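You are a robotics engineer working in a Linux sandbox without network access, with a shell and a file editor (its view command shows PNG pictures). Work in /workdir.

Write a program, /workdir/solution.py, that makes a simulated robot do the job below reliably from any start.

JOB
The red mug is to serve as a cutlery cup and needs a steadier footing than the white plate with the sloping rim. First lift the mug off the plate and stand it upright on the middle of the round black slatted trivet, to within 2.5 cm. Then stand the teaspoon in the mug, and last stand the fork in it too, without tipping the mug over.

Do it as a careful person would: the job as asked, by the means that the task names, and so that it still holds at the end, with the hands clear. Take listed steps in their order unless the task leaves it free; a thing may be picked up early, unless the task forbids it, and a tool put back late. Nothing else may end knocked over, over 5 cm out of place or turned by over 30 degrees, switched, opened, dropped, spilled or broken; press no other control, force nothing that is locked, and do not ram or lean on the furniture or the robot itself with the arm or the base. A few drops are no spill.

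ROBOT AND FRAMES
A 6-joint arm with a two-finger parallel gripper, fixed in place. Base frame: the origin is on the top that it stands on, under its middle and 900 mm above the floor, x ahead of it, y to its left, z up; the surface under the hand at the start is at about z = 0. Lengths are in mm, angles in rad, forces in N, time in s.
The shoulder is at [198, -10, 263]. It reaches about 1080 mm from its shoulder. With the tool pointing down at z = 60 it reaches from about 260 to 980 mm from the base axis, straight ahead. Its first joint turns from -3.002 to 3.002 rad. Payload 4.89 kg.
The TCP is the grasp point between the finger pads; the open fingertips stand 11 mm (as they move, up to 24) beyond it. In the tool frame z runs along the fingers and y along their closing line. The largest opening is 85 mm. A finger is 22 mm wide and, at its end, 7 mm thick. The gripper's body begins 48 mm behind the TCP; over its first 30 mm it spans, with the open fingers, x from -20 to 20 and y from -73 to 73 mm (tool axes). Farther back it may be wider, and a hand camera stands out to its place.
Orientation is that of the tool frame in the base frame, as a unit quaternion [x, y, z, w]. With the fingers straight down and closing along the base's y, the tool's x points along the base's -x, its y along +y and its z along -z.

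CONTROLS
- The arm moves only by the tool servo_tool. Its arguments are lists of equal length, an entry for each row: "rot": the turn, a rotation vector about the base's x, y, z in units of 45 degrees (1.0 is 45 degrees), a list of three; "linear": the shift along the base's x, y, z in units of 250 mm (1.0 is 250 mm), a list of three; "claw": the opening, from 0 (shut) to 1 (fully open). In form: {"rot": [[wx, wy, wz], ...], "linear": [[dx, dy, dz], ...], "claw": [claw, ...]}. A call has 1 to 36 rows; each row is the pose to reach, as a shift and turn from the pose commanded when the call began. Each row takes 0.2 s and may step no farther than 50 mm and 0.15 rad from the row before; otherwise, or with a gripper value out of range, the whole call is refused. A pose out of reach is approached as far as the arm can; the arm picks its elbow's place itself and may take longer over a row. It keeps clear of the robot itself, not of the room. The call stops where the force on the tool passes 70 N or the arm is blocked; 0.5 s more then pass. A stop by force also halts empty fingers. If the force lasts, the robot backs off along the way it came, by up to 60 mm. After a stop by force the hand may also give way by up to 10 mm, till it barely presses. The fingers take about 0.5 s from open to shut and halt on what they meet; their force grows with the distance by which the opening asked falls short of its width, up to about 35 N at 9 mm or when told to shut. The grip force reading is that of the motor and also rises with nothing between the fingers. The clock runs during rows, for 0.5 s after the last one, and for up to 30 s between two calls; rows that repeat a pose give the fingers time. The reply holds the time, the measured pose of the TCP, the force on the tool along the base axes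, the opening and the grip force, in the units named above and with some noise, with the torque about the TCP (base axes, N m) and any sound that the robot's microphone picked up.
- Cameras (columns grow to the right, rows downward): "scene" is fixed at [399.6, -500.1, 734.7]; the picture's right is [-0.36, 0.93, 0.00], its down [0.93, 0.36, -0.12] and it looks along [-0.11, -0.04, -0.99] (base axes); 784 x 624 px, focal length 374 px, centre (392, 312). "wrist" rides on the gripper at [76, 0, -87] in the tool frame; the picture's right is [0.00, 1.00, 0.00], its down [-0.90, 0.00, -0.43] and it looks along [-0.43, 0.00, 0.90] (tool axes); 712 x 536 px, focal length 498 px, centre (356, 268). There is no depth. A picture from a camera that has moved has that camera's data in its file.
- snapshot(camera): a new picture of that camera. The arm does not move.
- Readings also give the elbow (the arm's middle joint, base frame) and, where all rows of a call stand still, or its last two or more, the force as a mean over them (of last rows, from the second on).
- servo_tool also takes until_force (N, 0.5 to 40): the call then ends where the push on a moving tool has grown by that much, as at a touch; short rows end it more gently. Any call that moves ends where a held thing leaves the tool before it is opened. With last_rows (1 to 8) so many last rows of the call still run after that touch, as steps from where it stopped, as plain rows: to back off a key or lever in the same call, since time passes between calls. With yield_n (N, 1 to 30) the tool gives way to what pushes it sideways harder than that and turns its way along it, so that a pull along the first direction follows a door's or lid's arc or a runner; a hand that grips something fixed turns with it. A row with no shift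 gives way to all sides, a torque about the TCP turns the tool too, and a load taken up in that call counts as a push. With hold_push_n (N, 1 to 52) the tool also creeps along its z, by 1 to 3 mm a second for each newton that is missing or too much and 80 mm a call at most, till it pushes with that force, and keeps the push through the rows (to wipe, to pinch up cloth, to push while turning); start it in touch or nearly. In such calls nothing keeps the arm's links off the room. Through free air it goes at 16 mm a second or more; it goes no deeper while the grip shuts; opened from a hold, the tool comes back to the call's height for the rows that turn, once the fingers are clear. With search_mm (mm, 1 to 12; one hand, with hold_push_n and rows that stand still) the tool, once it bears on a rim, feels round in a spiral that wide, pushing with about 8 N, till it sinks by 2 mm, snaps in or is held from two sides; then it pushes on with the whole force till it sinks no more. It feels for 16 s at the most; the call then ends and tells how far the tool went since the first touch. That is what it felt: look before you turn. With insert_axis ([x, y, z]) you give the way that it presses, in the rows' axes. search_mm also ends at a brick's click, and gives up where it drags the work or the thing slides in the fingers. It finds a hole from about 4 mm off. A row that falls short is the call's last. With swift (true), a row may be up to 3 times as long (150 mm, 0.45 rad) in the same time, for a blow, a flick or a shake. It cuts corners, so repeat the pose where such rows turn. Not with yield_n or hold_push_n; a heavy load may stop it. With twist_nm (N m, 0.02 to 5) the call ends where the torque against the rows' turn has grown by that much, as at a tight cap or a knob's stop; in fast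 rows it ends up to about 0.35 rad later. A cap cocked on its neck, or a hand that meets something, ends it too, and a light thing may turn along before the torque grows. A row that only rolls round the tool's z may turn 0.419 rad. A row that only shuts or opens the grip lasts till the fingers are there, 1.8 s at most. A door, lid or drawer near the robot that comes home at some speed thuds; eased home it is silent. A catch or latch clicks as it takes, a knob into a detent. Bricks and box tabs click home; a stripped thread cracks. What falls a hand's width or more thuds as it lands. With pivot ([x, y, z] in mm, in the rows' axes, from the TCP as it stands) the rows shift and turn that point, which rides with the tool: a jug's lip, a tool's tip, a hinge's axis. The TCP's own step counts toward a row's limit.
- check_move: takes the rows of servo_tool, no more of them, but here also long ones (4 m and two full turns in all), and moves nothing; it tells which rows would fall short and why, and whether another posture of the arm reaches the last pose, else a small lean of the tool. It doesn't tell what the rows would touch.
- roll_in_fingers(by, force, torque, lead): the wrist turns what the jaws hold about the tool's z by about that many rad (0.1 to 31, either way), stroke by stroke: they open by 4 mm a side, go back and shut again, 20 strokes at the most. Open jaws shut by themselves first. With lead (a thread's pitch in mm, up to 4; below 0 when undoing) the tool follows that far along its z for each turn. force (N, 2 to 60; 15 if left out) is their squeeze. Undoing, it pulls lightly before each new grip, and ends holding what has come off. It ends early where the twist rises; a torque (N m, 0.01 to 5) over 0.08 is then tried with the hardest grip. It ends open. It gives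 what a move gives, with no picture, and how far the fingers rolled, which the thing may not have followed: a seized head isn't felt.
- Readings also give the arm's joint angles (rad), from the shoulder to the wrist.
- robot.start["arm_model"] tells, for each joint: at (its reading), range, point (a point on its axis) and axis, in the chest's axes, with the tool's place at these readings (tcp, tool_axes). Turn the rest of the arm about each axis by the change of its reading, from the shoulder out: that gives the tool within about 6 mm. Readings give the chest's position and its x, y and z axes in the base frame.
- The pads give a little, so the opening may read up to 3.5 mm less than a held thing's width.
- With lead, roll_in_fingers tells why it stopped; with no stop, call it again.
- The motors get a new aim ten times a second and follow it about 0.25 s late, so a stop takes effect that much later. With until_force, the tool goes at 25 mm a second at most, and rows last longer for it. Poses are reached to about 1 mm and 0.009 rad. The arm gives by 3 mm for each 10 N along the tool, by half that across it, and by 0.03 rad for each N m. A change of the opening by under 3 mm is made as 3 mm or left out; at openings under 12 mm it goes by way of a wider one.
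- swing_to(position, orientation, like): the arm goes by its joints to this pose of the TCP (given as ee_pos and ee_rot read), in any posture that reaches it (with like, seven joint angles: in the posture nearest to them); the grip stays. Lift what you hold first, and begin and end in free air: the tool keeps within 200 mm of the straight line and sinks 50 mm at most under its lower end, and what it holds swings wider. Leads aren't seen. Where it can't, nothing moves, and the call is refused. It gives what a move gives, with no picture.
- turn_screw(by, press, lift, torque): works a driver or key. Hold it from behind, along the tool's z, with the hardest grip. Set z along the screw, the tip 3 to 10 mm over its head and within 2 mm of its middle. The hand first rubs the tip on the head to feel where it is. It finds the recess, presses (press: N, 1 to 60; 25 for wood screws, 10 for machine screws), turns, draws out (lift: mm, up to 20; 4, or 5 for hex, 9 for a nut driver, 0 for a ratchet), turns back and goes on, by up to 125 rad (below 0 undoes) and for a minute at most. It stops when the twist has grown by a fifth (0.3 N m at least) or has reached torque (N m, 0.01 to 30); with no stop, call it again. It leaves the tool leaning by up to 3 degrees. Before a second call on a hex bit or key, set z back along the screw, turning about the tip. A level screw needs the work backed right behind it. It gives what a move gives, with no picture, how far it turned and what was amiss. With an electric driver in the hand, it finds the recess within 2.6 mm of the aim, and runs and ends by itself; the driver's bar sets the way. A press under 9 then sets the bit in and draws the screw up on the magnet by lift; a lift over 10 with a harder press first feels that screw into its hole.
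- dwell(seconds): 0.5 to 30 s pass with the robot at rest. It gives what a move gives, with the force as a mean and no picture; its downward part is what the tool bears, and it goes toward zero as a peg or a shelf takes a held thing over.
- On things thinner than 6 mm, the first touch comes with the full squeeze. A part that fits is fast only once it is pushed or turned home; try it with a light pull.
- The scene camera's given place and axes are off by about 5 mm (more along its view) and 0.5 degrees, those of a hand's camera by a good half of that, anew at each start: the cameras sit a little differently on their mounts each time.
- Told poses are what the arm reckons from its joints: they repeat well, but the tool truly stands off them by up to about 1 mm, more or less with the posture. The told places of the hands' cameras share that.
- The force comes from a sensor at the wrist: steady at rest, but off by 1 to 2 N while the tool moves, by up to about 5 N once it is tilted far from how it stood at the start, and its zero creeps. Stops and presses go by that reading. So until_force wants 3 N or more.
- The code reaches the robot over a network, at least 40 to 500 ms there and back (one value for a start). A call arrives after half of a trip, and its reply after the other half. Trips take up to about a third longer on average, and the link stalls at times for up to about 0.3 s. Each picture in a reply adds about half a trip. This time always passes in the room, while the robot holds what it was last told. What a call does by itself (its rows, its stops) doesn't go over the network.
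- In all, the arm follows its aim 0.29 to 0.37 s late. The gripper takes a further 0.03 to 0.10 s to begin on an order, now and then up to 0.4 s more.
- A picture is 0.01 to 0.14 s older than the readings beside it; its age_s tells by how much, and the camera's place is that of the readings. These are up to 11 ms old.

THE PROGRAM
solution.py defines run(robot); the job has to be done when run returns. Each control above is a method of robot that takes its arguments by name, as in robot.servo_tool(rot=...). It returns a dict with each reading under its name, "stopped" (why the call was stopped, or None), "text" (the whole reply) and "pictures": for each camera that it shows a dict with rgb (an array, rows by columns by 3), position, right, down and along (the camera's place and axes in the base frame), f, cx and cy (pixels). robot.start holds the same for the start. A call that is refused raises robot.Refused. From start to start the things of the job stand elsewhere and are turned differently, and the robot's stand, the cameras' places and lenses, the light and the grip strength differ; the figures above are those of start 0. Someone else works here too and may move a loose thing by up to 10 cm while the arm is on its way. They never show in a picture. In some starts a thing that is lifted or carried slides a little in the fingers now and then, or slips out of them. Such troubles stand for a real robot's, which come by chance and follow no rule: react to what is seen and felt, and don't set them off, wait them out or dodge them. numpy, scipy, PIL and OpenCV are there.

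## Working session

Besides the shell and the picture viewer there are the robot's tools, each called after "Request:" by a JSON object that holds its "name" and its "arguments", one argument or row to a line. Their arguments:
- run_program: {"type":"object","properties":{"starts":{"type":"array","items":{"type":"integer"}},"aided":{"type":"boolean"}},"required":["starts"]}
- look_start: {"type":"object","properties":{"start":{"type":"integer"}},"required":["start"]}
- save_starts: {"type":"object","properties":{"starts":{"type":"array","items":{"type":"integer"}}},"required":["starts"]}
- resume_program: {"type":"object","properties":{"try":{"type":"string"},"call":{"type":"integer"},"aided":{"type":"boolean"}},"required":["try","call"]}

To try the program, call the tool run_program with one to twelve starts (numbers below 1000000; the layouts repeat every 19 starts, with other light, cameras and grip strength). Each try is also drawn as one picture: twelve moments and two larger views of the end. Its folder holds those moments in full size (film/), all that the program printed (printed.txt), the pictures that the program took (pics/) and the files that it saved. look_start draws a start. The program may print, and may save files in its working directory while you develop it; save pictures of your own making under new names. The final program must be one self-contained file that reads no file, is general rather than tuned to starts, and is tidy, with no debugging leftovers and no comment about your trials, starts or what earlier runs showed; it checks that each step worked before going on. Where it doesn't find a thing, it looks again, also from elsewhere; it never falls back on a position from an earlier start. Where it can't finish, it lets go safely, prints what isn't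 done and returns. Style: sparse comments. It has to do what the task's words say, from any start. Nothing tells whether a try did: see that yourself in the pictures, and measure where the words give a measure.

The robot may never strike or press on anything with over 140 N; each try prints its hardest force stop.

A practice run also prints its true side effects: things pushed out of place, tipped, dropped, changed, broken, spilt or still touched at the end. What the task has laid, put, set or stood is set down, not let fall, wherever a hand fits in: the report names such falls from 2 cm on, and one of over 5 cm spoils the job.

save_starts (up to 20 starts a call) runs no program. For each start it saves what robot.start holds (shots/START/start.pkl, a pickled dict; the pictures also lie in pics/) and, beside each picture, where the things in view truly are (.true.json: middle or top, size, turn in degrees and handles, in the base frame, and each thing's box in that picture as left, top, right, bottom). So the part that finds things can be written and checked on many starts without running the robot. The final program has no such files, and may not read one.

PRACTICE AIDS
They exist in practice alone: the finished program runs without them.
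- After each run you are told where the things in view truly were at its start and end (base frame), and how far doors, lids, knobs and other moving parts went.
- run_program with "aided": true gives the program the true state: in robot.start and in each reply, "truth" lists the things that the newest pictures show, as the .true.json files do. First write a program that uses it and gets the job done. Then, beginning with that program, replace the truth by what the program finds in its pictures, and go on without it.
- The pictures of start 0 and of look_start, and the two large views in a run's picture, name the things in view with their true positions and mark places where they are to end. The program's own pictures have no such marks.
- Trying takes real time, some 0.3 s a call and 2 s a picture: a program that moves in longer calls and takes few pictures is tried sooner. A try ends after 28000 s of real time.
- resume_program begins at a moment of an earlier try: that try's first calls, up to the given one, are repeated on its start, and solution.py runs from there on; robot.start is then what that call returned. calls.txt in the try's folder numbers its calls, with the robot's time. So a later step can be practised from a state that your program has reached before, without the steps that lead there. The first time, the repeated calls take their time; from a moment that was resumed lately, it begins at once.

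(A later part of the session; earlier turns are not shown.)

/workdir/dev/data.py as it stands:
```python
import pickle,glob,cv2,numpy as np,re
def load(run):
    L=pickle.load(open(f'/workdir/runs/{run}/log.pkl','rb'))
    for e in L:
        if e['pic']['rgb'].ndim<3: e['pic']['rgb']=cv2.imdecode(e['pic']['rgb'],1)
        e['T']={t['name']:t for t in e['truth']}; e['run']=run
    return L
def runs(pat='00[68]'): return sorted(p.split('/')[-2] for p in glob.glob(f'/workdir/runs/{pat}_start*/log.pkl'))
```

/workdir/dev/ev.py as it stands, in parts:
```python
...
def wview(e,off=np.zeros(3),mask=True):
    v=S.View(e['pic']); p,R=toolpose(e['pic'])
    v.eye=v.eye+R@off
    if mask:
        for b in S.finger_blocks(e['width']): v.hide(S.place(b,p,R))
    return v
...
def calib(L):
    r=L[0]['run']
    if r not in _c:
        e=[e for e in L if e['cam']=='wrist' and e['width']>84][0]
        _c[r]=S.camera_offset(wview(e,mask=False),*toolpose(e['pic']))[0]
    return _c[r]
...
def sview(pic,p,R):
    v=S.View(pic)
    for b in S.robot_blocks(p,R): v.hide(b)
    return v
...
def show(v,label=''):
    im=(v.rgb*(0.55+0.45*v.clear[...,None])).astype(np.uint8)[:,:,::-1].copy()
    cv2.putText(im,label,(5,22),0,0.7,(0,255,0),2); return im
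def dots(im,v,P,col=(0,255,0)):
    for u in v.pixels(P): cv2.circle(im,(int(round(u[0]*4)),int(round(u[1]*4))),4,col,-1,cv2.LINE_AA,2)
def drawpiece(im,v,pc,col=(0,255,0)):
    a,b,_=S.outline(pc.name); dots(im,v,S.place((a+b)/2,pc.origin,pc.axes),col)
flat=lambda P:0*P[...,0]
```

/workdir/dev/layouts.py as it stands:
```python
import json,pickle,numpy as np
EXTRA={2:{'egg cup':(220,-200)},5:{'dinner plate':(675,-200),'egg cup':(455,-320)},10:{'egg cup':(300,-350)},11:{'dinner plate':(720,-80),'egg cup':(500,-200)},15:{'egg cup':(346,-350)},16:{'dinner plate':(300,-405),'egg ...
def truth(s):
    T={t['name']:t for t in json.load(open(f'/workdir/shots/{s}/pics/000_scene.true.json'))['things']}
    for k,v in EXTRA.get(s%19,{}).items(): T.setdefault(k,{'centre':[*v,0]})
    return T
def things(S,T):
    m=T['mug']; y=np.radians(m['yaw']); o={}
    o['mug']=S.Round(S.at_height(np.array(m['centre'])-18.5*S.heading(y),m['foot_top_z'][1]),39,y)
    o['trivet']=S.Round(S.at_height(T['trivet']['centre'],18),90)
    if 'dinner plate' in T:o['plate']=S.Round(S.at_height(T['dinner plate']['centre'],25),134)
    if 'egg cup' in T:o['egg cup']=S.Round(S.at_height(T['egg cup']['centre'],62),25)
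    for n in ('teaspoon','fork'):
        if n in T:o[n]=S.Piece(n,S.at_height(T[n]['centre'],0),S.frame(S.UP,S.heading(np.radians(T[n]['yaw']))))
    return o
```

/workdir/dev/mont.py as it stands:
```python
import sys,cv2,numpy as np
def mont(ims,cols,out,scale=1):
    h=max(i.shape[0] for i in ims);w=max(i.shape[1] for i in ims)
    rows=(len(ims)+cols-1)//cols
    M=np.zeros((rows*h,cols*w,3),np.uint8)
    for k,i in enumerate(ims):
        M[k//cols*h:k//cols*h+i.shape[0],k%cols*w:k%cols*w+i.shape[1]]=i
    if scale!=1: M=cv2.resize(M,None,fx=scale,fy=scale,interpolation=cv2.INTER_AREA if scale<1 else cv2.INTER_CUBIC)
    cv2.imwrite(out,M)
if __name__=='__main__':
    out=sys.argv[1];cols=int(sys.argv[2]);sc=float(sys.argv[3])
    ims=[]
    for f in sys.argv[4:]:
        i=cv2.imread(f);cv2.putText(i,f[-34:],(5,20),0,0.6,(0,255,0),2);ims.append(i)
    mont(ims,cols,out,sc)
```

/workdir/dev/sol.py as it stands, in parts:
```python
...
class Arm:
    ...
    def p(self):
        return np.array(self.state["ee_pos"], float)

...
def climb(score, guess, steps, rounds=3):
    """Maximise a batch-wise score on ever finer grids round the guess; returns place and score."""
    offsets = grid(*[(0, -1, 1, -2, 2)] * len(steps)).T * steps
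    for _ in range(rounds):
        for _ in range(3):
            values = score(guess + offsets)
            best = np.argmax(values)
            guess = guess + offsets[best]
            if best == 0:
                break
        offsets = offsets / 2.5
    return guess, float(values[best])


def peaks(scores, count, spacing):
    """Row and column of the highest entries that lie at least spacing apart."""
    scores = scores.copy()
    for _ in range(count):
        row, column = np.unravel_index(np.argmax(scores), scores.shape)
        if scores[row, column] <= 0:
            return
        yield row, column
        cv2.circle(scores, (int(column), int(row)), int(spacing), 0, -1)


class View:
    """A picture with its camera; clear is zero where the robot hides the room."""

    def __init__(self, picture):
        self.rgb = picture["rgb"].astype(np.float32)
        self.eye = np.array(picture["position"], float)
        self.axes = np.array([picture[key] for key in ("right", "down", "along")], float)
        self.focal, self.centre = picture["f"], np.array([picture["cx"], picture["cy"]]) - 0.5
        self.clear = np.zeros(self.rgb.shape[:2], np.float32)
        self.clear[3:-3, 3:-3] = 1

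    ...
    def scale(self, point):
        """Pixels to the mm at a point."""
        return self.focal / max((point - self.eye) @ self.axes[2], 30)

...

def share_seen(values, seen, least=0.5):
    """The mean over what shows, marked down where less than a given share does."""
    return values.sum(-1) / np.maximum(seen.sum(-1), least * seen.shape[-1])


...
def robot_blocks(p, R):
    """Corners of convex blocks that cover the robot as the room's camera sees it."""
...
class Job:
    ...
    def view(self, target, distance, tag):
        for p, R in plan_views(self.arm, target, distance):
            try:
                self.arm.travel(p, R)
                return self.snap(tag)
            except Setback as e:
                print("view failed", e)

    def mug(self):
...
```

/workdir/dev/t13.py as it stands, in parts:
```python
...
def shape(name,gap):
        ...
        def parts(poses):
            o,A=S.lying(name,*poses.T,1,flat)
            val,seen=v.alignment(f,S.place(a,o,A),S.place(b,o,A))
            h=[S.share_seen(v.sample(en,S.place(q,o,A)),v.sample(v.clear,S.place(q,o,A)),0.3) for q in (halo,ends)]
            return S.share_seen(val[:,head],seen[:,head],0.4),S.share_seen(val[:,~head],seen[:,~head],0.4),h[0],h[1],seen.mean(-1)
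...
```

View /workdir/dev/a.png

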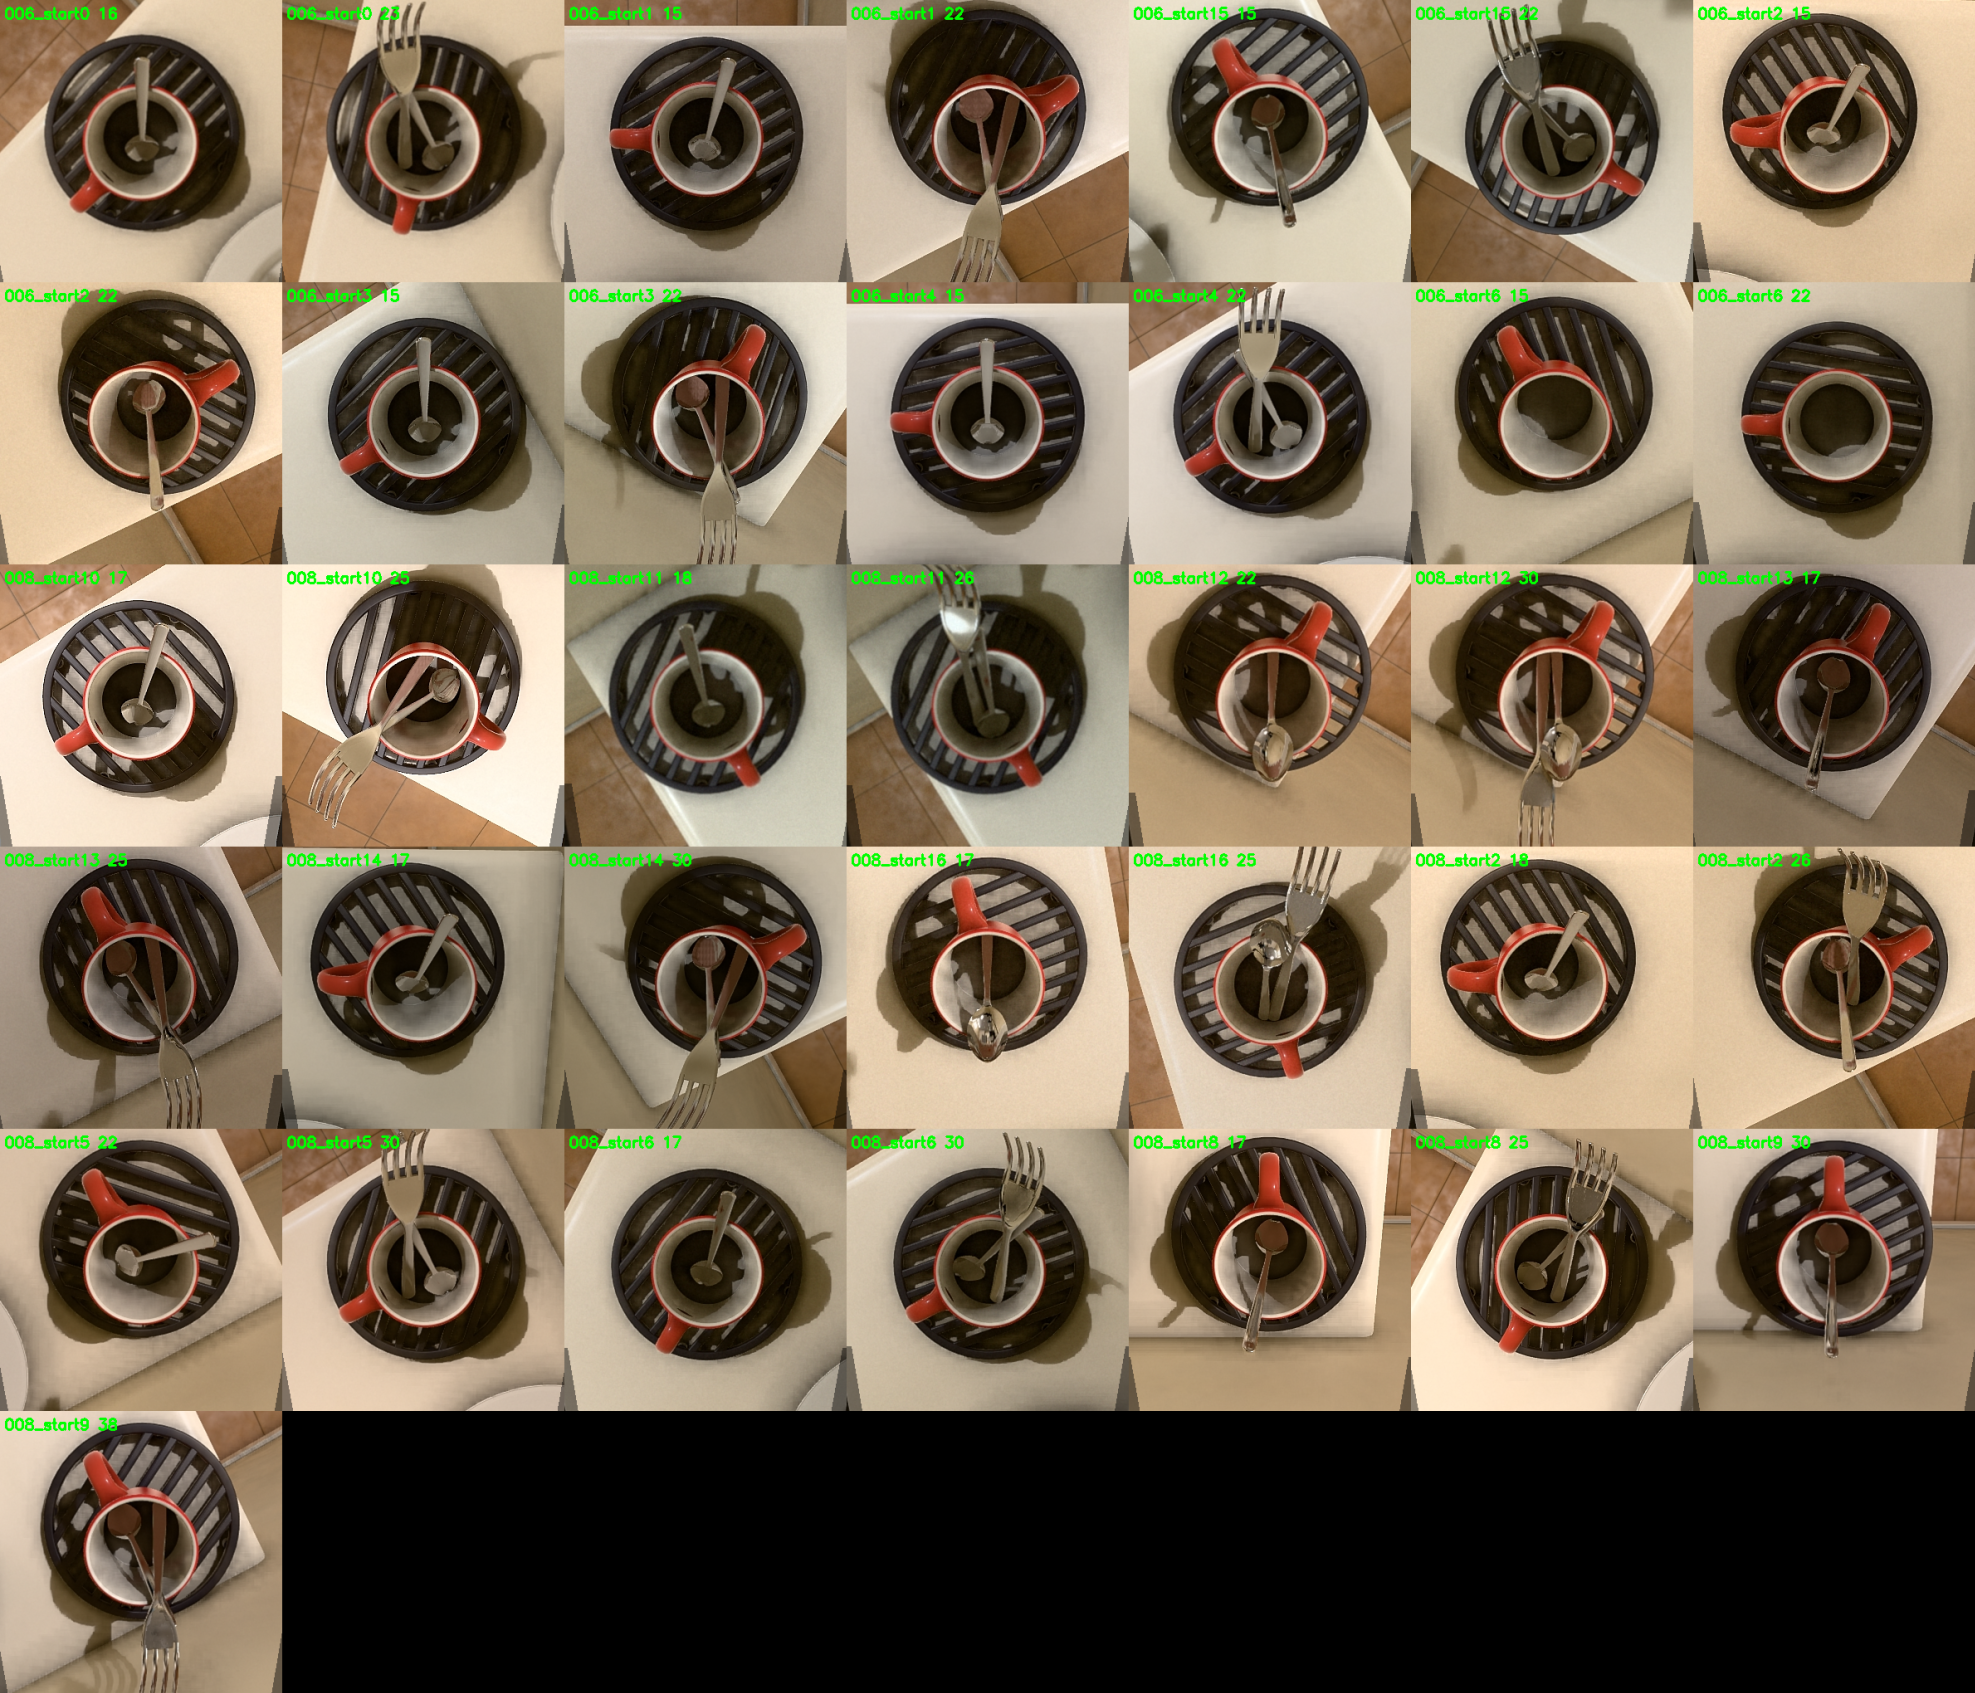

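```bash
cd /workdir/dev; cp -r src src_v1; cat > src/10_head.py <<'E'
"""Stand the red mug on the trivet, then stand the teaspoon and the fork in it.

Lengths are in mm and angles in rad, in the base frame unless a name says otherwise.
"""
import itertools
from dataclasses import dataclass
from functools import cache, cached_property

import cv2
import numpy as np
from scipy import ndimage
from scipy.spatial.transform import Rotation

UP = np.array([0.0, 0.0, 1.0])

MUG_R, MUG_WALL, MUG_H, MUG_DEPTH, MUG_HANDLE = 39.0, 3.0, 95.0, 88.0, 77.0
TRIVET_R, TRIVET_H = 90.0, 18.0
PLATE_R, PLATE_H = 134.0, 25.0
PLATE_SECTION = (72.0, 90.0, PLATE_R), (6.0, 17.0, PLATE_H)
EGG_CUP_R, EGG_CUP_H = 25.0, 62.0

# Rows: place along the piece (handle to head), half width, height of its edge when it lies face up.
PROFILES = {
    "teaspoon": np.array([
        (-70, 1.5, 1.6), (-68, 3.3, 1.5), (-64, 4.4, 1.4), (-52, 4.4, 1.2), (-40, 4.1, 2.6),
        (-20, 3.3, 6.7), (0, 2.5, 10.5), (15, 2.0, 12.7), (22, 2.0, 12.4), (25, 2.6, 11.7),
        (28, 7.0, 10.5), (33, 11.0, 9.8), (40, 13.7, 9.5), (47, 14.5, 9.5), (55, 13.0, 9.3),
        (63, 9.0, 9.2), (68, 5.0, 9.0), (70, 2.0, 9.0)]),
    "fork": np.array([
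        (-97.5, 1.5, 2.5), (-95.5, 4.0, 2.4), (-91, 5.6, 2.0), (-80, 5.6, 1.3), (-60, 5.2, 2.8),
        (-40, 4.4, 5.5), (-20, 3.2, 8.2), (0, 2.3, 10.5), (12, 2.2, 11.5), (18, 3.2, 11.3),
        (25, 6.3, 10.4), (33, 9.8, 8.5), (40, 11.7, 6.6), (48, 12.3, 4.0), (60, 11.7, 1.2),
        (70, 11.5, 3.0), (80, 11.4, 8.0), (90, 11.3, 15.0), (97.5, 11.2, 20.5)]),
}
BOWL_DEPTH = (25, 36, 47, 58, 70), (0, 6.5, 8.5, 6.5, 0)
HEAD_START, BALANCE_POINT = 22.0, 5.0

SHOULDER = np.array([60.0, 0.0, 263.0])
UPPER_ARM, FOREARM, UPPER_OFFSET, WRIST_OFFSET, WRIST_LINK, TOOL_LINK = 425, 392, 138, 133, 100, 242
ROLL_LIMIT = 3.0
PEDESTAL = np.array([(-128.0, -228.0, 60.0), (144.0, 123.0, 100.0)])
MAST = np.array([-95.0, -190.0])
CAMERA_IN_TOOL = np.array([76.0, 0.0, -87.0])
CAMERA_PITCH = 0.445
FULL_OPENING = 85.0


class Setback(Exception):
    """A step did not work; the job looks again and retries."""


# ---------------------------------------------------------------- geometry

def unit(v):
    v = np.asarray(v, float)
    return v / np.maximum(np.linalg.norm(v, axis=-1, keepdims=True), 1e-9)


def dot(a, b):
    return np.sum(a * b, axis=-1)


def length(v):
    return np.linalg.norm(v, axis=-1)


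def apart(a, b):
    """Distance as seen from above."""
    return length(a[..., :2] - b[..., :2])


def heading(angle):
    return np.stack([np.cos(angle), np.sin(angle), np.zeros_like(angle, float)], -1)


def bearing(v):
    return np.arctan2(v[..., 1], v[..., 0])


def at_height(xy, z):
    return np.array([xy[0], xy[1], z], float)


def circle(radius, count=72):
    return radius * heading(np.linspace(0, 2 * np.pi, count, endpoint=False))


def frame(z, x):
    """Rotation matrices with the given z axis and their x axis nearest to x."""
    z = unit(z)
    x = unit(x - z * dot(x, z)[..., None])
    return np.stack(np.broadcast_arrays(x, np.cross(z, x), z), -1)


def turn_between(R0, R1):
    return np.arccos(np.clip((np.sum(R0 * R1, axis=(-1, -2)) - 1) / 2, -1, 1))


def place(points, p, R):
    return points @ np.swapaxes(R, -1, -2) + p[..., None, :]


def grid(*axes):
    return np.array(list(itertools.product(*axes)), float).T


def to_segment(points, a, b):
    a, b = a[..., None, :], b[..., None, :]
    t = np.clip(dot(points - a, b - a) / dot(b - a, b - a), 0, 1)
    return length(points - a - t[..., None] * (b - a))


def beyond(*excess):
    """Signed distance to a solid, given how far a point lies outside each of its bounds."""
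    excess = np.stack(np.broadcast_arrays(*excess), -1)
    return length(np.maximum(excess, 0)) + np.minimum(excess.max(-1), 0)


def outside_hull(hull, points):
    """Signed distance, as seen from above, to the convex hull of some points."""
    ways = circle(1, 48).T
    return (points @ ways - (hull @ ways).max(0)).max(-1)


# ---------------------------------------------------------------- things

@dataclass
class Round:
    """A round thing: the middle of its top, its radius and, for the mug, its handle's bearing."""
    top: np.ndarray
    radius: float
    handle: float = None


@dataclass
class Piece:
    """A piece of cutlery; the axes are handle to head, across, and face."""
    name: str
    origin: np.ndarray
    axes: np.ndarray

    @property
    def half_length(self):
        return PROFILES[self.name][-1, 0]

    def half_width(self, s):
        return np.interp(s, *PROFILES[self.name][:, :2].T)

    def spine(self, s):
        return self.origin + own_spine(self.name, s) @ self.axes.T

    def ends(self):
        return self.spine([-self.half_length, self.half_length])

    def balls(self):
        s = np.linspace(-self.half_length, self.half_length, 22)
        across = np.maximum(self.half_width(s) - 2, 0)[:, None] * self.axes[:, 1]
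        points = np.vstack([self.spine(s) + across, self.spine(s) - across])
        return np.c_[points, np.full(len(points), 2.0)]

    def seen_from(self, p, R):
        return Piece(self.name, R.T @ (self.origin - p), R.T @ self.axes)


def own_spine(name, s):
    s = np.asarray(s, float)
    return np.stack([s, 0 * s, np.interp(s, *PROFILES[name][:, ::2].T)], -1)


def lying(name, face, ground, x, y, yaw):
    """Origins and axes of a piece that has settled on the ground; face is 1 (up) or -1."""
    s = np.linspace(-1, 1, 25) * PROFILES[name][-1, 0]
    underside = face * own_spine(name, s)[:, 2] - 1
    if name == "teaspoon" and face > 0:
        underside -= np.interp(s, *BOWL_DEPTH)
    along, middle = heading(yaw), np.stack([x, y, 0 * x], -1)
    needed = ground(middle[:, None] + s[:, None] * along[:, None]) - underside
    slopes = np.linspace(-0.45, 0.45, 91)
    rises = (needed[:, None] - slopes[:, None] * (s - BALANCE_POINT)).max(-1)
    slope = slopes[rises.argmin(-1)]
    origins = middle + (rises.min(-1) - slope * BALANCE_POINT)[:, None] * UP
    along = unit(along + slope[:, None] * UP)
    return origins, frame(face * (UP - along * along[:, 2:]), along)


def standing(name, end, mug, rim_way, foot_way, foot_reach, spin):
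    """Origins and axes of a piece in the mug, leaning on its rim; end is the lower one (1: head)."""
    half = PROFILES[name][-1, 0]
    tip, rest = own_spine(name, [end * half, end * (half - 108)])
    foot = mug.top + heading(foot_way) * foot_reach[:, None] - (MUG_DEPTH - 2) * UP
    shaft = unit(mug.top + heading(rim_way) * (MUG_R - MUG_WALL - 2) - foot)
    axes = Rotation.from_rotvec(shaft * spin[:, None]).as_matrix() @ frame(shaft, UP) @ frame(rest - tip, UP).T
    return foot - axes @ tip, axes


E
python - <<'E'
s=open('/workdir/dev/src_v1/25_sight.py').read()
a=s.index('class View:'); b=s.index('def share_seen')
E
cat > src/25_sight.py <<'E'
# ---------------------------------------------------------------- pictures

def blurred(image, sigma):
    return cv2.GaussianBlur(image, (0, 0), sigma) if sigma > 0.3 else image


def brightness(rgb):
    return np.log(rgb.mean(-1) + 20)


def redness(rgb):
    return (rgb[..., 0] - rgb[..., 1]) / (rgb[..., 0] + rgb[..., 1] + 10)


def edge_field(rgb):
    """The doubled angle of each pixel's edge as a vector; soft edges such as shadows count little."""
    fine, coarse = (np.dstack([cv2.Scharr(blurred(brightness(rgb), sigma), cv2.CV_32F, dx, 1 - dx, scale=1 / 32)
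                               for dx in (1, 0)]) for sigma in (0.8, 2.5))
    slope = length(fine)
    normal = fine / (slope[..., None] + 1e-9)
    sharp = np.maximum(slope - np.abs(dot(coarse, normal)) - 1.5 * np.median(slope), 0)
    return -doubled(normal) * (sharp / (sharp + 0.01))[..., None]


def doubled(direction):
    x, y = direction[..., 0], direction[..., 1]
    return np.stack([x * x - y * y, 2 * x * y], -1)


def climb(score, guess, steps, rounds=3):
    """Maximise a batch-wise score on ever finer grids round the guess; returns place and score."""
    offsets = grid(*[(0, -1, 1, -2, 2)] * len(steps)).T * steps
    for _ in range(rounds):
        for _ in range(3):
            values = score(guess + offsets)
            best = np.argmax(values)
            guess = guess + offsets[best]
            if best == 0:
                break
        offsets = offsets / 2.5
    return guess, float(values[best])


def peaks(scores, count, spacing):
    """Row and column of the highest entries that lie at least spacing apart."""
    scores = scores.astype(np.float32)
    for _ in range(count):
        row, column = np.unravel_index(np.argmax(scores), scores.shape)
        if scores[row, column] <= 0:
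            return
        yield row, column
        cv2.circle(scores, (int(column), int(row)), spacing, 0, -1)


def best_of(fits):
    return max(fits, key=lambda fit: fit[1], default=(None, 0.0))


def mean_seen(values, seen, least=0.5):
    """The mean over what shows, marked down where less than a given share does."""
    return (values * seen).sum(-1) / np.maximum(seen.sum(-1), least * seen.shape[-1])


def spread(chart, offsets, weights, step):
    """For each cell of a chart, the weighted sum of its values at these offsets."""
    cells = np.round(offsets[:, :2] / step).astype(int)
    size = np.abs(cells).max()
    kernel = np.zeros((2 * size + 1, 2 * size + 1), np.float32)
    np.add.at(kernel, (cells[:, 1] + size, cells[:, 0] + size), weights)
    return cv2.filter2D(chart, -1, kernel, borderType=cv2.BORDER_CONSTANT)


class View:
    """A picture with its camera; clear is zero where something known hides the counter."""

    def __init__(self, picture):
        self.rgb = picture["rgb"].astype(np.float32)
        self.eye = np.array(picture["position"], float)
        self.axes = np.array([picture[key] for key in ("right", "down", "along")], float)
        self.focal, self.centre = picture["f"], np.array([picture["cx"], picture["cy"]]) - 0.5
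        self.clear = np.zeros(self.rgb.shape[:2], np.float32)
        self.clear[3:-3, 3:-3] = 1

    @cached_property
    def edges(self):
        return edge_field(self.rgb)

    def pixels(self, points):
        local = (points - self.eye) @ self.axes.T
        return self.centre + self.focal * local[..., :2] / np.maximum(local[..., 2:], 1)

    def on_level(self, pixel, z):
        ray = self.axes[2] + ((np.asarray(pixel) - self.centre) / self.focal) @ self.axes[:2]
        return self.eye + ray * (z - self.eye[2]) / min(ray[2], -0.05)

    def scale(self, point):
        """Pixels to the mm at a point."""
        return self.focal / max((point - self.eye) @ self.axes[2], 60)

    def hide(self, blocks):
        """Mask convex bodies, each given by its corners."""
        for corners in blocks:
            ahead = corners[(corners - self.eye) @ self.axes[2] > 10]
            if len(ahead) > 2:
                cv2.fillConvexPoly(self.clear, cv2.convexHull(self.pixels(ahead).astype(np.int32)), 0)

    def sample(self, image, points):
        pixels = self.pixels(points).astype(np.float32)
        values = cv2.remap(image, pixels.reshape(-1, pixels.shape[-2], 2), None, cv2.INTER_LINEAR)
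        return values.reshape(pixels.shape[:-1] + image.shape[2:])

    def shows(self, points):
        return self.sample(self.clear, points)

    def contrast(self, image, high, low, full, least=0.5):
        """How surely (up to 1) an image is higher at some points than at their partners."""
        steps = self.sample(image, high) - self.sample(image, low)
        return mean_seen(np.tanh(steps / full), self.shows(high) * self.shows(low), least)

    def alignment(self, edges, starts, ends, least=0.5):
        """How well (up to 1) an edge field follows these strokes."""
        middles = (starts + ends) / 2
        along = doubled(unit(self.pixels(ends) - self.pixels(starts)))
        return mean_seen(dot(self.sample(edges, middles), along), self.shows(middles), least)

    def chart(self, near, reach, step):
        """The picture laid flat on the level of a point, round it: places, colours and clear parts."""
        x, y = np.meshgrid(*[np.arange(-reach, reach, step)] * 2)
        points = near + np.dstack([x, y, 0 * x])
        clear = self.shows(points) > 0.99
        window = (ndimage.find_objects(clear.astype(int)) or [np.s_[:, :]])[0]
        rgb = blurred(self.rgb, 0.4 * step * self.scale(near))
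        return points[window], self.sample(rgb, points[window]), clear[window].astype(np.float32)

    def patches(self, mask, z, least, most):
        """Middles, on a level, of a mask's patches of that many square mm, and whether each shows whole."""
        mask = cv2.morphologyEx((mask * self.clear).astype(np.uint8), cv2.MORPH_CLOSE, np.ones((5, 5)))
        _, labels, stats, _ = cv2.connectedComponentsWithStats(mask)
        for label in 1 + np.argsort(-stats[1:, 4]):
            left, top, width, height, area = stats[label]
            middle = self.on_level([left + width / 2, top + height / 2], z)
            if least < area / self.scale(middle) ** 2 < most and apart(middle, SHOULDER) < 1100:
                yield middle, self.clear[ndimage.binary_dilation(labels == label, iterations=2)].all()


def finger_blocks(p, R, opening):
    tip, half = fingertip(opening), opening / 2
    pad = grid((-14, 13), (half - 1.5, half + 10), (tip + 2, tip - 40)).T
    finger = grid((-11, 11), (half + 5, half + 19), (tip - 8, tip - 42)).T
    links = np.vstack([grid((-22, 22), (half + 1, half + 38), [tip - 35]).T, grid((-22, 22), (10, 80), [-62]).T])
    return [place(block * [1, side, 1], p, R) for block in (pad, finger, links) for side in (-1, 1)]


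def arm_blocks(p, R):
    arm = posture(p, R)
    aside = UPPER_OFFSET * arm["left"]
    links = [(at_height(SHOULDER, 0), SHOULDER, 85), (SHOULDER, SHOULDER + 1.2 * aside, 80),
             (SHOULDER + aside, arm["elbow"] + aside, 75), (arm["elbow"] + aside, arm["elbow"], 75),
             (arm["elbow"], arm["w1"], 55), (arm["w1"] - 30 * arm["left"], arm["w2"] + 30 * arm["left"], 58),
             (arm["w2"] - 30 * arm["link"], p - TOOL_LINK * R[:, 2], 58),
             (p - (TOOL_LINK + 30) * R[:, 2], p - 110 * R[:, 2], 55),
             (at_height(MAST, 60), at_height(MAST, 900), 45)]
    ball = unit(grid(*[(-1, 0, 1)] * 3).T)
    hand = grid((-24, 24), (-78, 78), (-110, 25)).T, grid((-55, 108), (-28, 28), (-130, -75)).T
    return [np.vstack([a + r * ball, b + r * ball]) for a, b, r in links] + [place(block, p, R) for block in hand]


def mug_blocks(mug):
    body = np.vstack([mug.top + circle(MUG_R + 3, 24) - depth * UP for depth in (-2, MUG_H)])
    ear = grid((MUG_R, MUG_HANDLE + 3), (-12, 12), (-8, -80)).T
    return [body, place(ear, mug.top, frame(UP, heading(mug.handle)))]


def camera_offset(view, p, R):
    """How far the hand camera sits off its told place (tool axes), by the outline of the open pads."""
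    tip, half = fingertip(FULL_OPENING) - 0.5, FULL_OPENING / 2
    strokes = [((9.5, half + 1.5, tip), (9.5, half + 6.5, tip), (0.5, 0, 0.5)),
               ((7, half, tip), (-9, half, tip), (0, -0.5, 0.2)),
               ((-12, half, tip - 4), (-12, half, tip - 22), (-0.3, -0.4, 0))]
    edge = np.vstack([np.linspace(a, b, 10) for a, b, _ in strokes])
    outward = np.repeat([away for _, _, away in strokes], 10, axis=0)
    edge, outward = (np.vstack([part, part * [1, -1, 1]]) for part in (edge, outward))
    light = blurred(brightness(view.rgb), 1.0)

    def score(offsets):
        return view.contrast(light, *(place(edge - offsets[:, None] + way * outward, p, R) for way in (1, -1)), 0.8)

    trials = grid(*[np.arange(-7, 7.1, 0.7)] * 3).T
    return climb(score, trials[np.argmax(score(trials))], [0.3] * 3)


E
cat > src/26_find.py <<'E'
# ---------------------------------------------------------------- finding things; fits are (thing, score)

def spot_mug(view):
    rgb = blurred(view.rgb, 0.7)
    red = (redness(rgb) > 0.4) & (rgb[..., 0] > 50)
    return [at_height(middle, MUG_H + 10) for middle, _ in view.patches(red, 65, 120, 20000)]


def fit_mug(view, top):
    """Fit the line between the mug's white rim and its red wall."""
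    red, scale = np.clip(redness(view.rgb), 0.05, 0.5), view.scale(top)
    for band, step in ((3.0, 1.5), (max(0.6, 1 / scale), 0.4)):
        image = blurred(red, 0.35 * band * scale)
        ways = frame(top - view.eye, heading(0.0)).T * [[1], [1], [length(top - view.eye) / 75]]

        def score(shifts):
            tops = (top + shifts @ ways)[:, None]
            return view.contrast(image, tops + circle(MUG_R - 1 + band), tops + circle(MUG_R - 1 - band), 0.12, 0.25)

        shift, quality = climb(score, np.zeros(3), [step] * 3)
        top = top + shift @ ways
    return Round(top, MUG_R, handle_bearing(view, top)), quality


def handle_bearing(view, top):
    ways = np.radians(np.arange(0, 360, 2.0))
    out, side = heading(ways)[:, None], heading(ways + np.pi / 2)[:, None]
    arch = top + out * np.array([50, 57, 63, 68, 71])[:, None] - UP * np.array([15, 17, 21, 28, 38])[:, None]
    red = np.clip(redness(view.rgb), 0.25, 0.45)
    score = sum(view.contrast(red, arch + 3 * sign * side, arch + 12 * sign * side, 0.2, 1) for sign in (1, -1))
    return ways[np.argmax(ndimage.gaussian_filter1d(score, 1.5, mode="wrap"))]


def find_mug(view, near, reach=160):
    step = 1.5
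    points, rgb, clear = view.chart(near, reach, step)
    red = cv2.dilate(np.clip(redness(rgb), 0.1, 0.35) - 0.1, np.ones((3, 3))) * clear
    rings = np.vstack([circle(MUG_R + beside, 120) for beside in (1, -1, -7, -12)])
    scores = spread(red, rings, np.repeat([1, 1, -1, -1], 120), step)
    return best_of(fit_mug(view, points[cell]) for cell in peaks(scores, 3, 8))


def find_trivet(view, near, reach=160):
    """The trivet shows as a black ring with light all round it."""
    step, near = 3.0, at_height(near, TRIVET_H - 3)
    points, rgb, clear = view.chart(near, reach, step)
    black = np.clip(3 - rgb.mean(-1) / np.percentile(view.rgb.mean(-1), 85) / 0.15, 0, 1) * clear
    rings = np.vstack([circle(TRIVET_R + beside, 180) for beside in (-4, 12)])
    scores = spread(black, rings, np.repeat([1, -1], 180), step)

    def fit(guess):
        light = blurred(brightness(view.rgb), 1.2 * view.scale(guess))

        def score(places):
            tops = np.c_[places, np.full(len(places), near[2])][:, None]
            return view.contrast(light, tops + circle(TRIVET_R + 4), tops + circle(TRIVET_R - 3), 0.5, 0.45)

        xy, quality = climb(score, guess[:2], (2, 2), 2)
        return Round(at_height(xy, TRIVET_H), TRIVET_R), quality

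    return best_of(fit(points[cell]) for cell in peaks(scores, 3, 8))


def find_plate(view, near):
    edges = blurred(view.edges, 1.2 * view.scale(at_height(near, PLATE_H)))
    rim = circle(PLATE_R, 90)

    def score(places):
        tops = np.c_[places, np.full(len(places), PLATE_H)][:, None]
        return view.alignment(edges, tops + rim, tops + np.roll(rim, 1, 0))

    trials = near[:2] + grid(*[np.arange(-60, 61, 2)] * 2).T
    xy, quality = climb(score, trials[np.argmax(score(trials))], (0.7, 0.7), 1)
    return Round(at_height(xy, PLATE_H), PLATE_R), quality


def find_egg_cups(view):
    red, green, blue = np.moveaxis(blurred(view.rgb, 0.7), -1, 0)
    mask = (blue > 1.15 * red + 2) & (blue > 1.05 * green)
    return [Round(at_height(middle, EGG_CUP_H), EGG_CUP_R + 8)
            for middle, whole in view.patches(mask, EGG_CUP_H / 2, 250, 5000) if whole]


@cache
def outline(name):
    """In a piece's frame: strokes (starts, ends) along its handle's and its head's edges, and blank points round it."""
    side = PROFILES[name]
    half = side[-1, 0]
    if name == "fork":
        tine = own_spine(name, [54, 70, 80, 90, half]) + [0, 3.4, 0]
        lines = [np.vstack([side[0] * [1, 0, 1], side]), tine]
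    else:
        hollow = np.array([(28.5, 0, 8), (30, 5, 8), (35, 8.5, 8), (45, 10.5, 8), (55, 9, 8), (66, 4, 8)])
        lines = [np.vstack([side[0] * [1, 0, 1], side, side[-1] * [1, 0, 1]]), hollow]
    for i, corners in enumerate(lines):
        run = np.r_[0, np.cumsum(length(np.diff(corners, axis=0)))]
        lines[i] = np.stack([np.interp(np.linspace(0, run[-1], int(run[-1] / 3)), run, part) for part in corners.T], -1)
    lines += [points * [1, -1, 1] for points in lines]
    starts, ends = np.vstack([points[:-1] for points in lines]), np.vstack([points[1:] for points in lines])
    head = starts[:, 0] > HEAD_START
    s = np.linspace(-half, half, 20)
    beside = [own_spine(name, s) + np.outer(np.interp(s, *side[:, :2].T) + gap, [0, sign, 0])
              for gap in (5, 14) for sign in (1, -1)]
    in_line = [own_spine(name, sign * (half + np.arange(6, 30, 4))) + [0, y, 0] for sign in (1, -1) for y in (-4, 0, 4)]
    return (starts[~head], ends[~head]), (starts[head], ends[head]), np.vstack(beside + in_line)


def fit_piece(view, name, pose, guess, steps, tidiness=0.8):
    """Fit a piece's outline; pose turns columns of parameters into origins and axes."""
    *parts, blank = outline(name)

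    def rate(trials, edges, busy):
        origins, axes = pose(*trials.T)
        handle, head = (view.alignment(edges, place(starts, origins, axes), place(ends, origins, axes), 0.4)
                        for starts, ends in parts)
        around = place(blank, origins, axes)
        clutter = mean_seen(view.sample(busy, around), view.shows(around))
        return 0.6 * np.minimum(handle, head) + 0.4 * np.maximum(handle, head) - tidiness * clutter

    scale = view.scale(pose(*np.array([guess]).T)[0][0])
    for blur, stride, rounds in ((1.2, 1.5, 1), (0.5, 0.5, 2)):
        edges = blurred(view.edges, blur * scale)
        busy = length(edges)
        guess, quality = climb(lambda trials: rate(trials, edges, busy), guess, stride * np.array(steps), rounds)
    origins, axes = pose(*guess[:, None])
    return Piece(name, origins[0], axes[0]), quality


def fit_lying(view, name, ground, middle, yaw, faces=(1, -1)):
    fits = [fit_piece(view, name, partial(lying, name, face, ground), np.r_[middle[:2], yaw], (1, 1, 0.016))
            for face in faces]
    return max(fits, key=lambda fit: fit[1] + 0.02 * fit[0].axes[2, 2])


def spot_piece(view, name, near, reach, count):
    """Likely places and bearings of a lying piece, from matching its outline all over a chart."""
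    step = 2.0
    points, rgb, clear = view.chart(at_height(near, 8), reach, step / 2)
    edges = edge_field(rgb) * cv2.erode(clear, np.ones((5, 5)))[..., None]
    edges, points = blurred(edges, 1.8)[::2, ::2], points[::2, ::2]
    layers = [np.ascontiguousarray(layer) for layer in (edges[..., 0], edges[..., 1], length(edges))]
    *parts, blank = outline(name)
    starts, ends = (np.vstack(points) for points in zip(*parts))
    weights = np.concatenate([np.full(len(part[0]), 0.5 / len(part[0])) for part in parts])
    yaws = np.radians(np.arange(0, 360, 4))
    scores = []
    for R in frame(UP, heading(yaws)):
        middles, along = (starts + ends) @ R.T / 2, doubled(unit((ends - starts) @ R[:2].T))
        scores.append(spread(layers[0], middles, along[:, 0] * weights, step)
                      + spread(layers[1], middles, along[:, 1] * weights, step)
                      - spread(layers[2], blank @ R.T, 0.8 / len(blank), step))
    turned = yaws[np.argmax(scores, 0)]
    return [(points[cell], turned[cell]) for cell in peaks(np.max(scores, 0), count, 10)]


def find_standing(view, name, mug, ends=(1, -1)):
    """A piece that stands in the mug, with one of the given ends down."""
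    edges = blurred(view.edges, 1.2 * view.scale(mug.top))
    trials = grid(np.radians(np.arange(0, 360, 4)), np.radians(np.arange(110, 251, 10)), (20, 28), (0, np.pi)).T
    trials[:, 1] += trials[:, 0]
    fits = []
    for end in ends:
        pose = partial(standing, name, end, mug)
        origins, axes = pose(*trials.T)
        rough = np.minimum(*(view.alignment(edges, place(starts, origins, axes), place(stops, origins, axes))
                             for starts, stops in outline(name)[:2]))
        for guess in trials[np.argsort(-rough)[:3]]:
            fits.append(fit_piece(view, name, pose, guess, (0.02, 0.05, 1.5, 0.1), tidiness=0.5))
    return best_of(fits)


E
sed -i 's/from functools import cache, cached_property/from functools import cache, cached_property, partial/' src/10_head.py
cat > src/20_model.py <<'E'
# ---------------------------------------------------------------- arm and room

def fingertip(opening):
    """How far the fingertips stand beyond the TCP."""
    return np.interp(opening, [0, 15, 34, 51, 68, 85], [23.8, 23.8, 22.8, 20.4, 16.4, 10.7])


def hand_balls(opening):
    """Balls (x, y, z, radius) in the tool frame: those of the fingers, and of the rest."""
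    tip, half = fingertip(opening), opening / 2
    share = opening / FULL_OPENING
    fingers, body = [], [(83, 0, -98, 21), (55, 0, -115, 12), (0, 0, -70, 24)]
    for side, x in itertools.product((-1, 1), (-1, 1)):
        fingers += [(7 * x, side * (half + 4), tip - back, 4.5) for back in (4.5, 15, 26)]
        body += [(6 * x, side * (half + 7), tip - 42, 9),
                 (8 * x, side * (half + 24), tip - 50, 11),
                 (8 * x, side * (56 + 7 * share), -68 - 24 * share, 11),
                 (-40, side * 10, -99 + 10 * x, 17)]
    body += [(0, 0, z, 41) for z in (-112, -150, -195, -242, -270)]
    return np.array(fingers, float), np.array(body, float)


def posture(p, R):
    """The arm's link points for tool poses, with the elbow up and the wrist unflipped."""
    z = R[..., 2]
    w3 = p - TOOL_LINK * z
    reach = np.maximum(apart(w3, SHOULDER), WRIST_OFFSET + 1)
    pan = bearing(w3 - SHOULDER) - np.arcsin(WRIST_OFFSET / reach)
    out, left = heading(pan), heading(pan + np.pi / 2)
    link = unit(np.cross(z, left))
    w2 = w3 - WRIST_LINK * link
    w1 = w2 - WRIST_OFFSET * left
    span = length(w1 - SHOULDER)
    bend = (UPPER_ARM ** 2 + span ** 2 - FOREARM ** 2) / (2 * UPPER_ARM * span)
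    rise = np.arctan2((w1 - SHOULDER)[..., 2], dot(w1 - SHOULDER, out))
    rise = (rise + np.arccos(np.clip(bend, -1, 1)))[..., None]
    elbow = SHOULDER + UPPER_ARM * (out * np.cos(rise) + UP * np.sin(rise))
    roll = np.arctan2(dot(R[..., 1], link), -dot(R[..., 0], link))
    return dict(w1=w1, w2=w2, elbow=elbow, left=left, link=link, span=span, roll=roll,
                aslant=np.abs(dot(z, left)))


def with_roll(p, z, roll):
    """Tool orientations with the given z axis and reading of the last joint."""
    link = posture(p, frame(z, heading(0.3)))["link"]
    return frame(z, -link * np.cos(roll)[..., None] - np.cross(z, link) * np.sin(roll)[..., None])


def to_pedestal(points):
    outside = np.abs(points - PEDESTAL.mean(0)) - np.ptp(PEDESTAL, axis=0) / 2
    return beyond(*np.moveaxis(outside, -1, 0))


def surface(name, thing, off):
    """The height of a round thing at a distance from its middle."""
    return np.interp(off, *PLATE_SECTION) if name == "plate" else thing.top[2]


class Room:
    """What is known to stand on the counter, and how far the counter and the room are known to reach."""

    def __init__(self, start, camera):
        self.things = {}
        self.on_counter = np.vstack([grid(*PEDESTAL.T).T, start])
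        self.in_air = np.vstack([camera, start + circle(70, 12)])

    def counter(self):
        """Points whose hull lies on the counter."""
        points = [self.on_counter]
        for thing in self.things.values():
            points.append(thing.top + circle(thing.radius, 24) if isinstance(thing, Round) else thing.ends())
        return np.vstack(points)

    def overhang(self, points, radii):
        # Walls are flat, so whatever lies between places in the room is in the room too.
        return (outside_hull(np.vstack([self.counter(), self.in_air]), points) + radii).max(-1)

    def ground(self, points, margin=0.0):
        height = np.zeros(points.shape[:-1])
        for name in ("plate", "trivet"):
            if name in self.things:
                thing = self.things[name]
                off = apart(points, thing.top)
                height = np.where(off < thing.radius + margin, surface(name, thing, off), height)
        return height

    def gap(self, points, radii, skip=()):
        """Least distance from balls to the things on the counter and to the pedestal."""
        gap = to_pedestal(points)
        for name, thing in self.things.items():
            if name in skip:
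                continue
            if isinstance(thing, Piece):
                stations = thing.spine(np.linspace(-1, 1, 7) * thing.half_length)
                widths = thing.half_width(np.linspace(-5 / 6, 5 / 6, 6) * thing.half_length)
                for a, b, width in zip(stations, stations[1:], widths):
                    gap = np.minimum(gap, to_segment(points, a, b) - width)
                continue
            off = apart(points, thing.top)
            above = points[..., 2] - surface(name, thing, off)
            if thing.handle is None:
                gap = np.minimum(gap, beyond(off - thing.radius, above))
            else:
                ear = thing.top + heading(thing.handle) * (MUG_HANDLE - 18)
                gap = np.minimum(gap, beyond(np.abs(off - MUG_R + MUG_WALL / 2) - MUG_WALL / 2, above))
                gap = np.minimum(gap, beyond(apart(points, ear) - 18, above + 6))
        return (gap - radii).min(-1)

    def assess(self, p, R, opening, load=None, skip=()):
        """Margins of tool poses: to the arm itself, of the fingers, body and load, to the walls."""
        fingers, body = hand_balls(opening)
        arm = posture(p, R)
        w1, left = arm["w1"], arm["left"]
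        hand = place(body[:, :3], p, R)
        links = np.stack([arm["w2"], arm["w2"] - 25 * arm["link"], arm["w2"] + 25 * left,
                          w1, w1 - 20 * left, w1 + 60 * left,
                          *(w1 + t * (arm["elbow"] - w1) for t in (0.2, 0.4, 0.6))], -2)
        points = np.concatenate([hand, links], -2)
        radii = np.r_[body[:, 3], np.full(links.shape[-2], 43.0)]
        shoulder = SHOULDER + UPPER_OFFSET * left
        outer = slice(len(body) + 3)
        own = np.min([
            (to_segment(points, shoulder, arm["elbow"] + UPPER_OFFSET * left) - radii)[..., outer].min(-1) - 78,
            (to_segment(points, SHOULDER, shoulder + 20 * left) - radii)[..., outer].min(-1) - 84,
            (to_segment(hand, w1, arm["elbow"]) - body[:, 3]).min(-1) - 60,
            (to_segment(points, at_height(SHOULDER, 0), SHOULDER) - radii).min(-1) - 98,
            (apart(points, MAST) - radii).min(-1) - 41,
            (to_pedestal(points) - radii).min(-1) - 5,
            arm["span"] - 152, 800 - arm["span"],
            150 * (ROLL_LIMIT - np.abs(arm["roll"])), 300 * (0.92 - arm["aslant"])], 0)
        tips = place(fingers[:, :3], p, R)
        margins = dict(own=own, roll=arm["roll"], fingers=self.gap(tips, fingers[:, 3], skip),
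                       body=np.minimum(self.gap(points, radii, skip), (points[..., 2] - radii).min(-1)),
                       overhang=self.overhang(points, radii), load=np.full(own.shape, 99.0),
                       low=(tips[..., 2] - fingers[:, 3]).min(-1))
        if load is not None:
            held = place(load[:, :3], p, R)
            margins["load"] = self.gap(held, load[:, 3], skip)
            margins["low"] = np.minimum(margins["low"], (held[..., 2] - load[:, 3]).min(-1))
            margins["overhang"] = np.maximum(margins["overhang"], self.overhang(held, load[:, 3]))
        return margins


E
cat > b0.sh <<'E'
cd /workdir/dev; cat src/10_head.py src/20_model.py src/25_sight.py src/26_find.py > sol.py
E
bash b0.sh
python - <<'E'
s=open('/workdir/dev/ev.py').read()
s=s.replace("        for b in S.finger_blocks(e['width']): v.hide(S.place(b,p,R))","        v.hide(S.finger_blocks(p,R,e['width'])+[S.grid(*(S.PEDESTAL+[[-6],[6]]).T).T])")
s=s.replace("    for b in S.robot_blocks(p,R): v.hide(b)","    v.hide(S.arm_blocks(p,R)+[S.grid(*(S.PEDESTAL+[[-6],[6]]).T).T])")
s=s.replace("    a,b,_=S.outline(pc.name); dots(im,v,S.place((a+b)/2,pc.origin,pc.axes),col)","    for a,b in S.outline(pc.name)[:2]: dots(im,v,S.place((a+b)/2,pc.origin,pc.axes),col)")
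s+='''
wrap=lambda a:(a+np.pi)%(2*np.pi)-np.pi
def perr(pc,t):
    if not t or t['tilt']>25: return np.full(3,999.)
    y=np.radians(t['yaw']); return np.r_[((pc.origin-t['centre'])@S.frame(S.UP,S.heading(y)))[:2],np.degrees(wrap(S.bearing(pc.axes[:,0])-y))]
def crop(v,pc,label,half=190):
    im=show(v); drawpiece(im,v,pc); h,w=im.shape[:2]; u=np.clip(v.pixels(pc.origin),[half,half],[w-half,h-half]).astype(int)
    im=im[u[1]-half:u[1]+half,u[0]-half:u[0]+half].copy(); cv2.putText(im,label,(5,22),0,0.6,(255,0,0),2); return im
'''
open('/workdir/dev/ev.py','w').write(s)
E
cat > t10.py <<'E'
from ev import *
from multiprocessing import Pool
cv2.setNumThreads(1)
def work(r):
    L=load(r); off=calib(L); out=[]
    for i,e in enumerate(L):
        if e['cam']!='wrist' or e['tag'] not in('trivet','mug','mug check','teaspoon','fork'): continue
        v=wview(e,off); mid=v.on_level(v.centre,0)
        for n in ('teaspoon','fork'):
            fits=[S.fit_lying(v,n,flat,*c) for c in S.spot_piece(v,n,mid,300,3)]
            pc,q=S.best_of(fits)
            if pc is None: continue
            out.append((r,i,e['tag'],n,q,v.shows(pc.balls()[:,:3]).mean(),perr(pc,e['T'].get(n)),pc))
    return out
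if __name__=='__main__':
    with Pool(2) as P: X=sum(P.map(work,runs()),[])
    pickle.dump(X,open('t10.pkl','wb'))
    ok=lambda x:S.length(x[6][:2])<12 and abs(x[6][2])<8
    good=[x for x in X if ok(x)]; bad=[x for x in X if not ok(x)]
    fmt=lambda x:f"{x[0]} {x[1]} {x[2]}/{x[3]} Q{x[4]:.2f} seen {x[5]:.2f} {x[6]} face {x[7].axes[2,2]:.0f}"
    print(len(good),len(bad))
    for x in sorted(good,key=lambda x:x[4])[:10]: print('good',fmt(x))
    for x in sorted(bad,key=lambda x:-x[4])[:12]: print('bad',fmt(x))
    for x in bad:
        if x[2]==x[3]: print('MISS',fmt(x))
    for x in good:
        if x[7].axes[2,2]<0: print('FLIP',fmt(x))
    for n in ('teaspoon','fork'):
        E=np.array([x[6] for x in good if x[3]==n and x[2]==n]); print(n,E.mean(0),E.std(0),np.abs(E).max(0))
E
time python t10.py
```

```text
60 160
good 008_start18 10 teaspoon/fork Q0.29 seen 0.41 [ 1.9  2.5 -1.5] face 1
good 008_start18 21 teaspoon/teaspoon Q0.34 seen 1.00 [-2.3 -1.2  0.6] face 1
good 008_start12 15 teaspoon/teaspoon Q0.34 seen 1.00 [-0.4 -0.5 -4.2] face 1
good 008_start11 11 teaspoon/teaspoon Q0.39 seen 1.00 [0.3 2.  0.1] face 1
good 006_start2 9 teaspoon/fork Q0.40 seen 0.55 [1.6 0.1 0.2] face 1
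good 008_start5 15 teaspoon/teaspoon Q0.41 seen 1.00 [-0.9  0.5 -1. ] face 1
good 008_start18 10 teaspoon/teaspoon Q0.41 seen 1.00 [-1.6  0.  -0.6] face 1
good 006_start18 1 mug/fork Q0.43 seen 0.57 [ 2.8 -4.8  4.2] face 1
good 008_start18 26 teaspoon/teaspoon Q0.43 seen 1.00 [-1.2 -1.3 -1.6] face 1
good 008_start2 11 teaspoon/fork Q0.44 seen 0.55 [0.4 0.  0.1] face 1
bad 008_start14 0 trivet/fork Q0.42 seen 0.51 [-248.8  613.3  -22.2] face -1
bad 008_start8 9 mug check/fork Q0.37 seen 0.73 [ 221.1 -474.4  153.5] face 1
bad 008_start5 9 mug check/fork Q0.36 seen 0.72 [ 450.3  -86.6 -156. ] face 1
bad 008_start9 17 mug check/fork Q0.35 seen 0.64 [245.5 415.5 -73.8] face -1
bad 008_start14 9 mug check/fork Q0.35 seen 0.73 [-223.6  606.   -30.8] face 1
bad 006_start3 8 mug check/fork Q0.34 seen 0.68 [-542.8 -124.9   56. ] face 1
bad 008_start13 9 mug check/fork Q0.33 seen 0.73 [-412.2  484.2   -7.8] face 1
bad 008_start16 9 mug check/fork Q0.33 seen 0.91 [-389.8  309.7   -3.2] face 1
bad 008_start12 23 fork/teaspoon Q0.33 seen 1.00 [999. 999. 999.] face 1
bad 008_start5 10 teaspoon/fork Q0.33 seen 0.36 [ 368.7   73.8 -149.8] face -1
bad 008_start11 19 fork/teaspoon Q0.32 seen 1.00 [999. 999. 999.] face 1
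bad 008_start9 31 fork/teaspoon Q0.32 seen 1.00 [999. 999. 999.] face 1
MISS 008_start18 38 fork/fork Q0.14 seen 0.82 [999. 999. 999.] face 1
MISS 008_start18 43 fork/fork Q0.18 seen 0.77 [999. 999. 999.] face 1
MISS 008_start18 48 fork/fork Q0.18 seen 0.80 [999. 999. 999.] face 1
teaspoon [-0.7  0.  -0.4] [0.9 1.1 1.1] [2.3 2.1 4.2]
fork [-0.5 -0.   0.1] [1.4 1.  0.5] [3.1 2.6 1.1]
real	2m2.421s
user	3m41.003s
sys	0m2.038s
```

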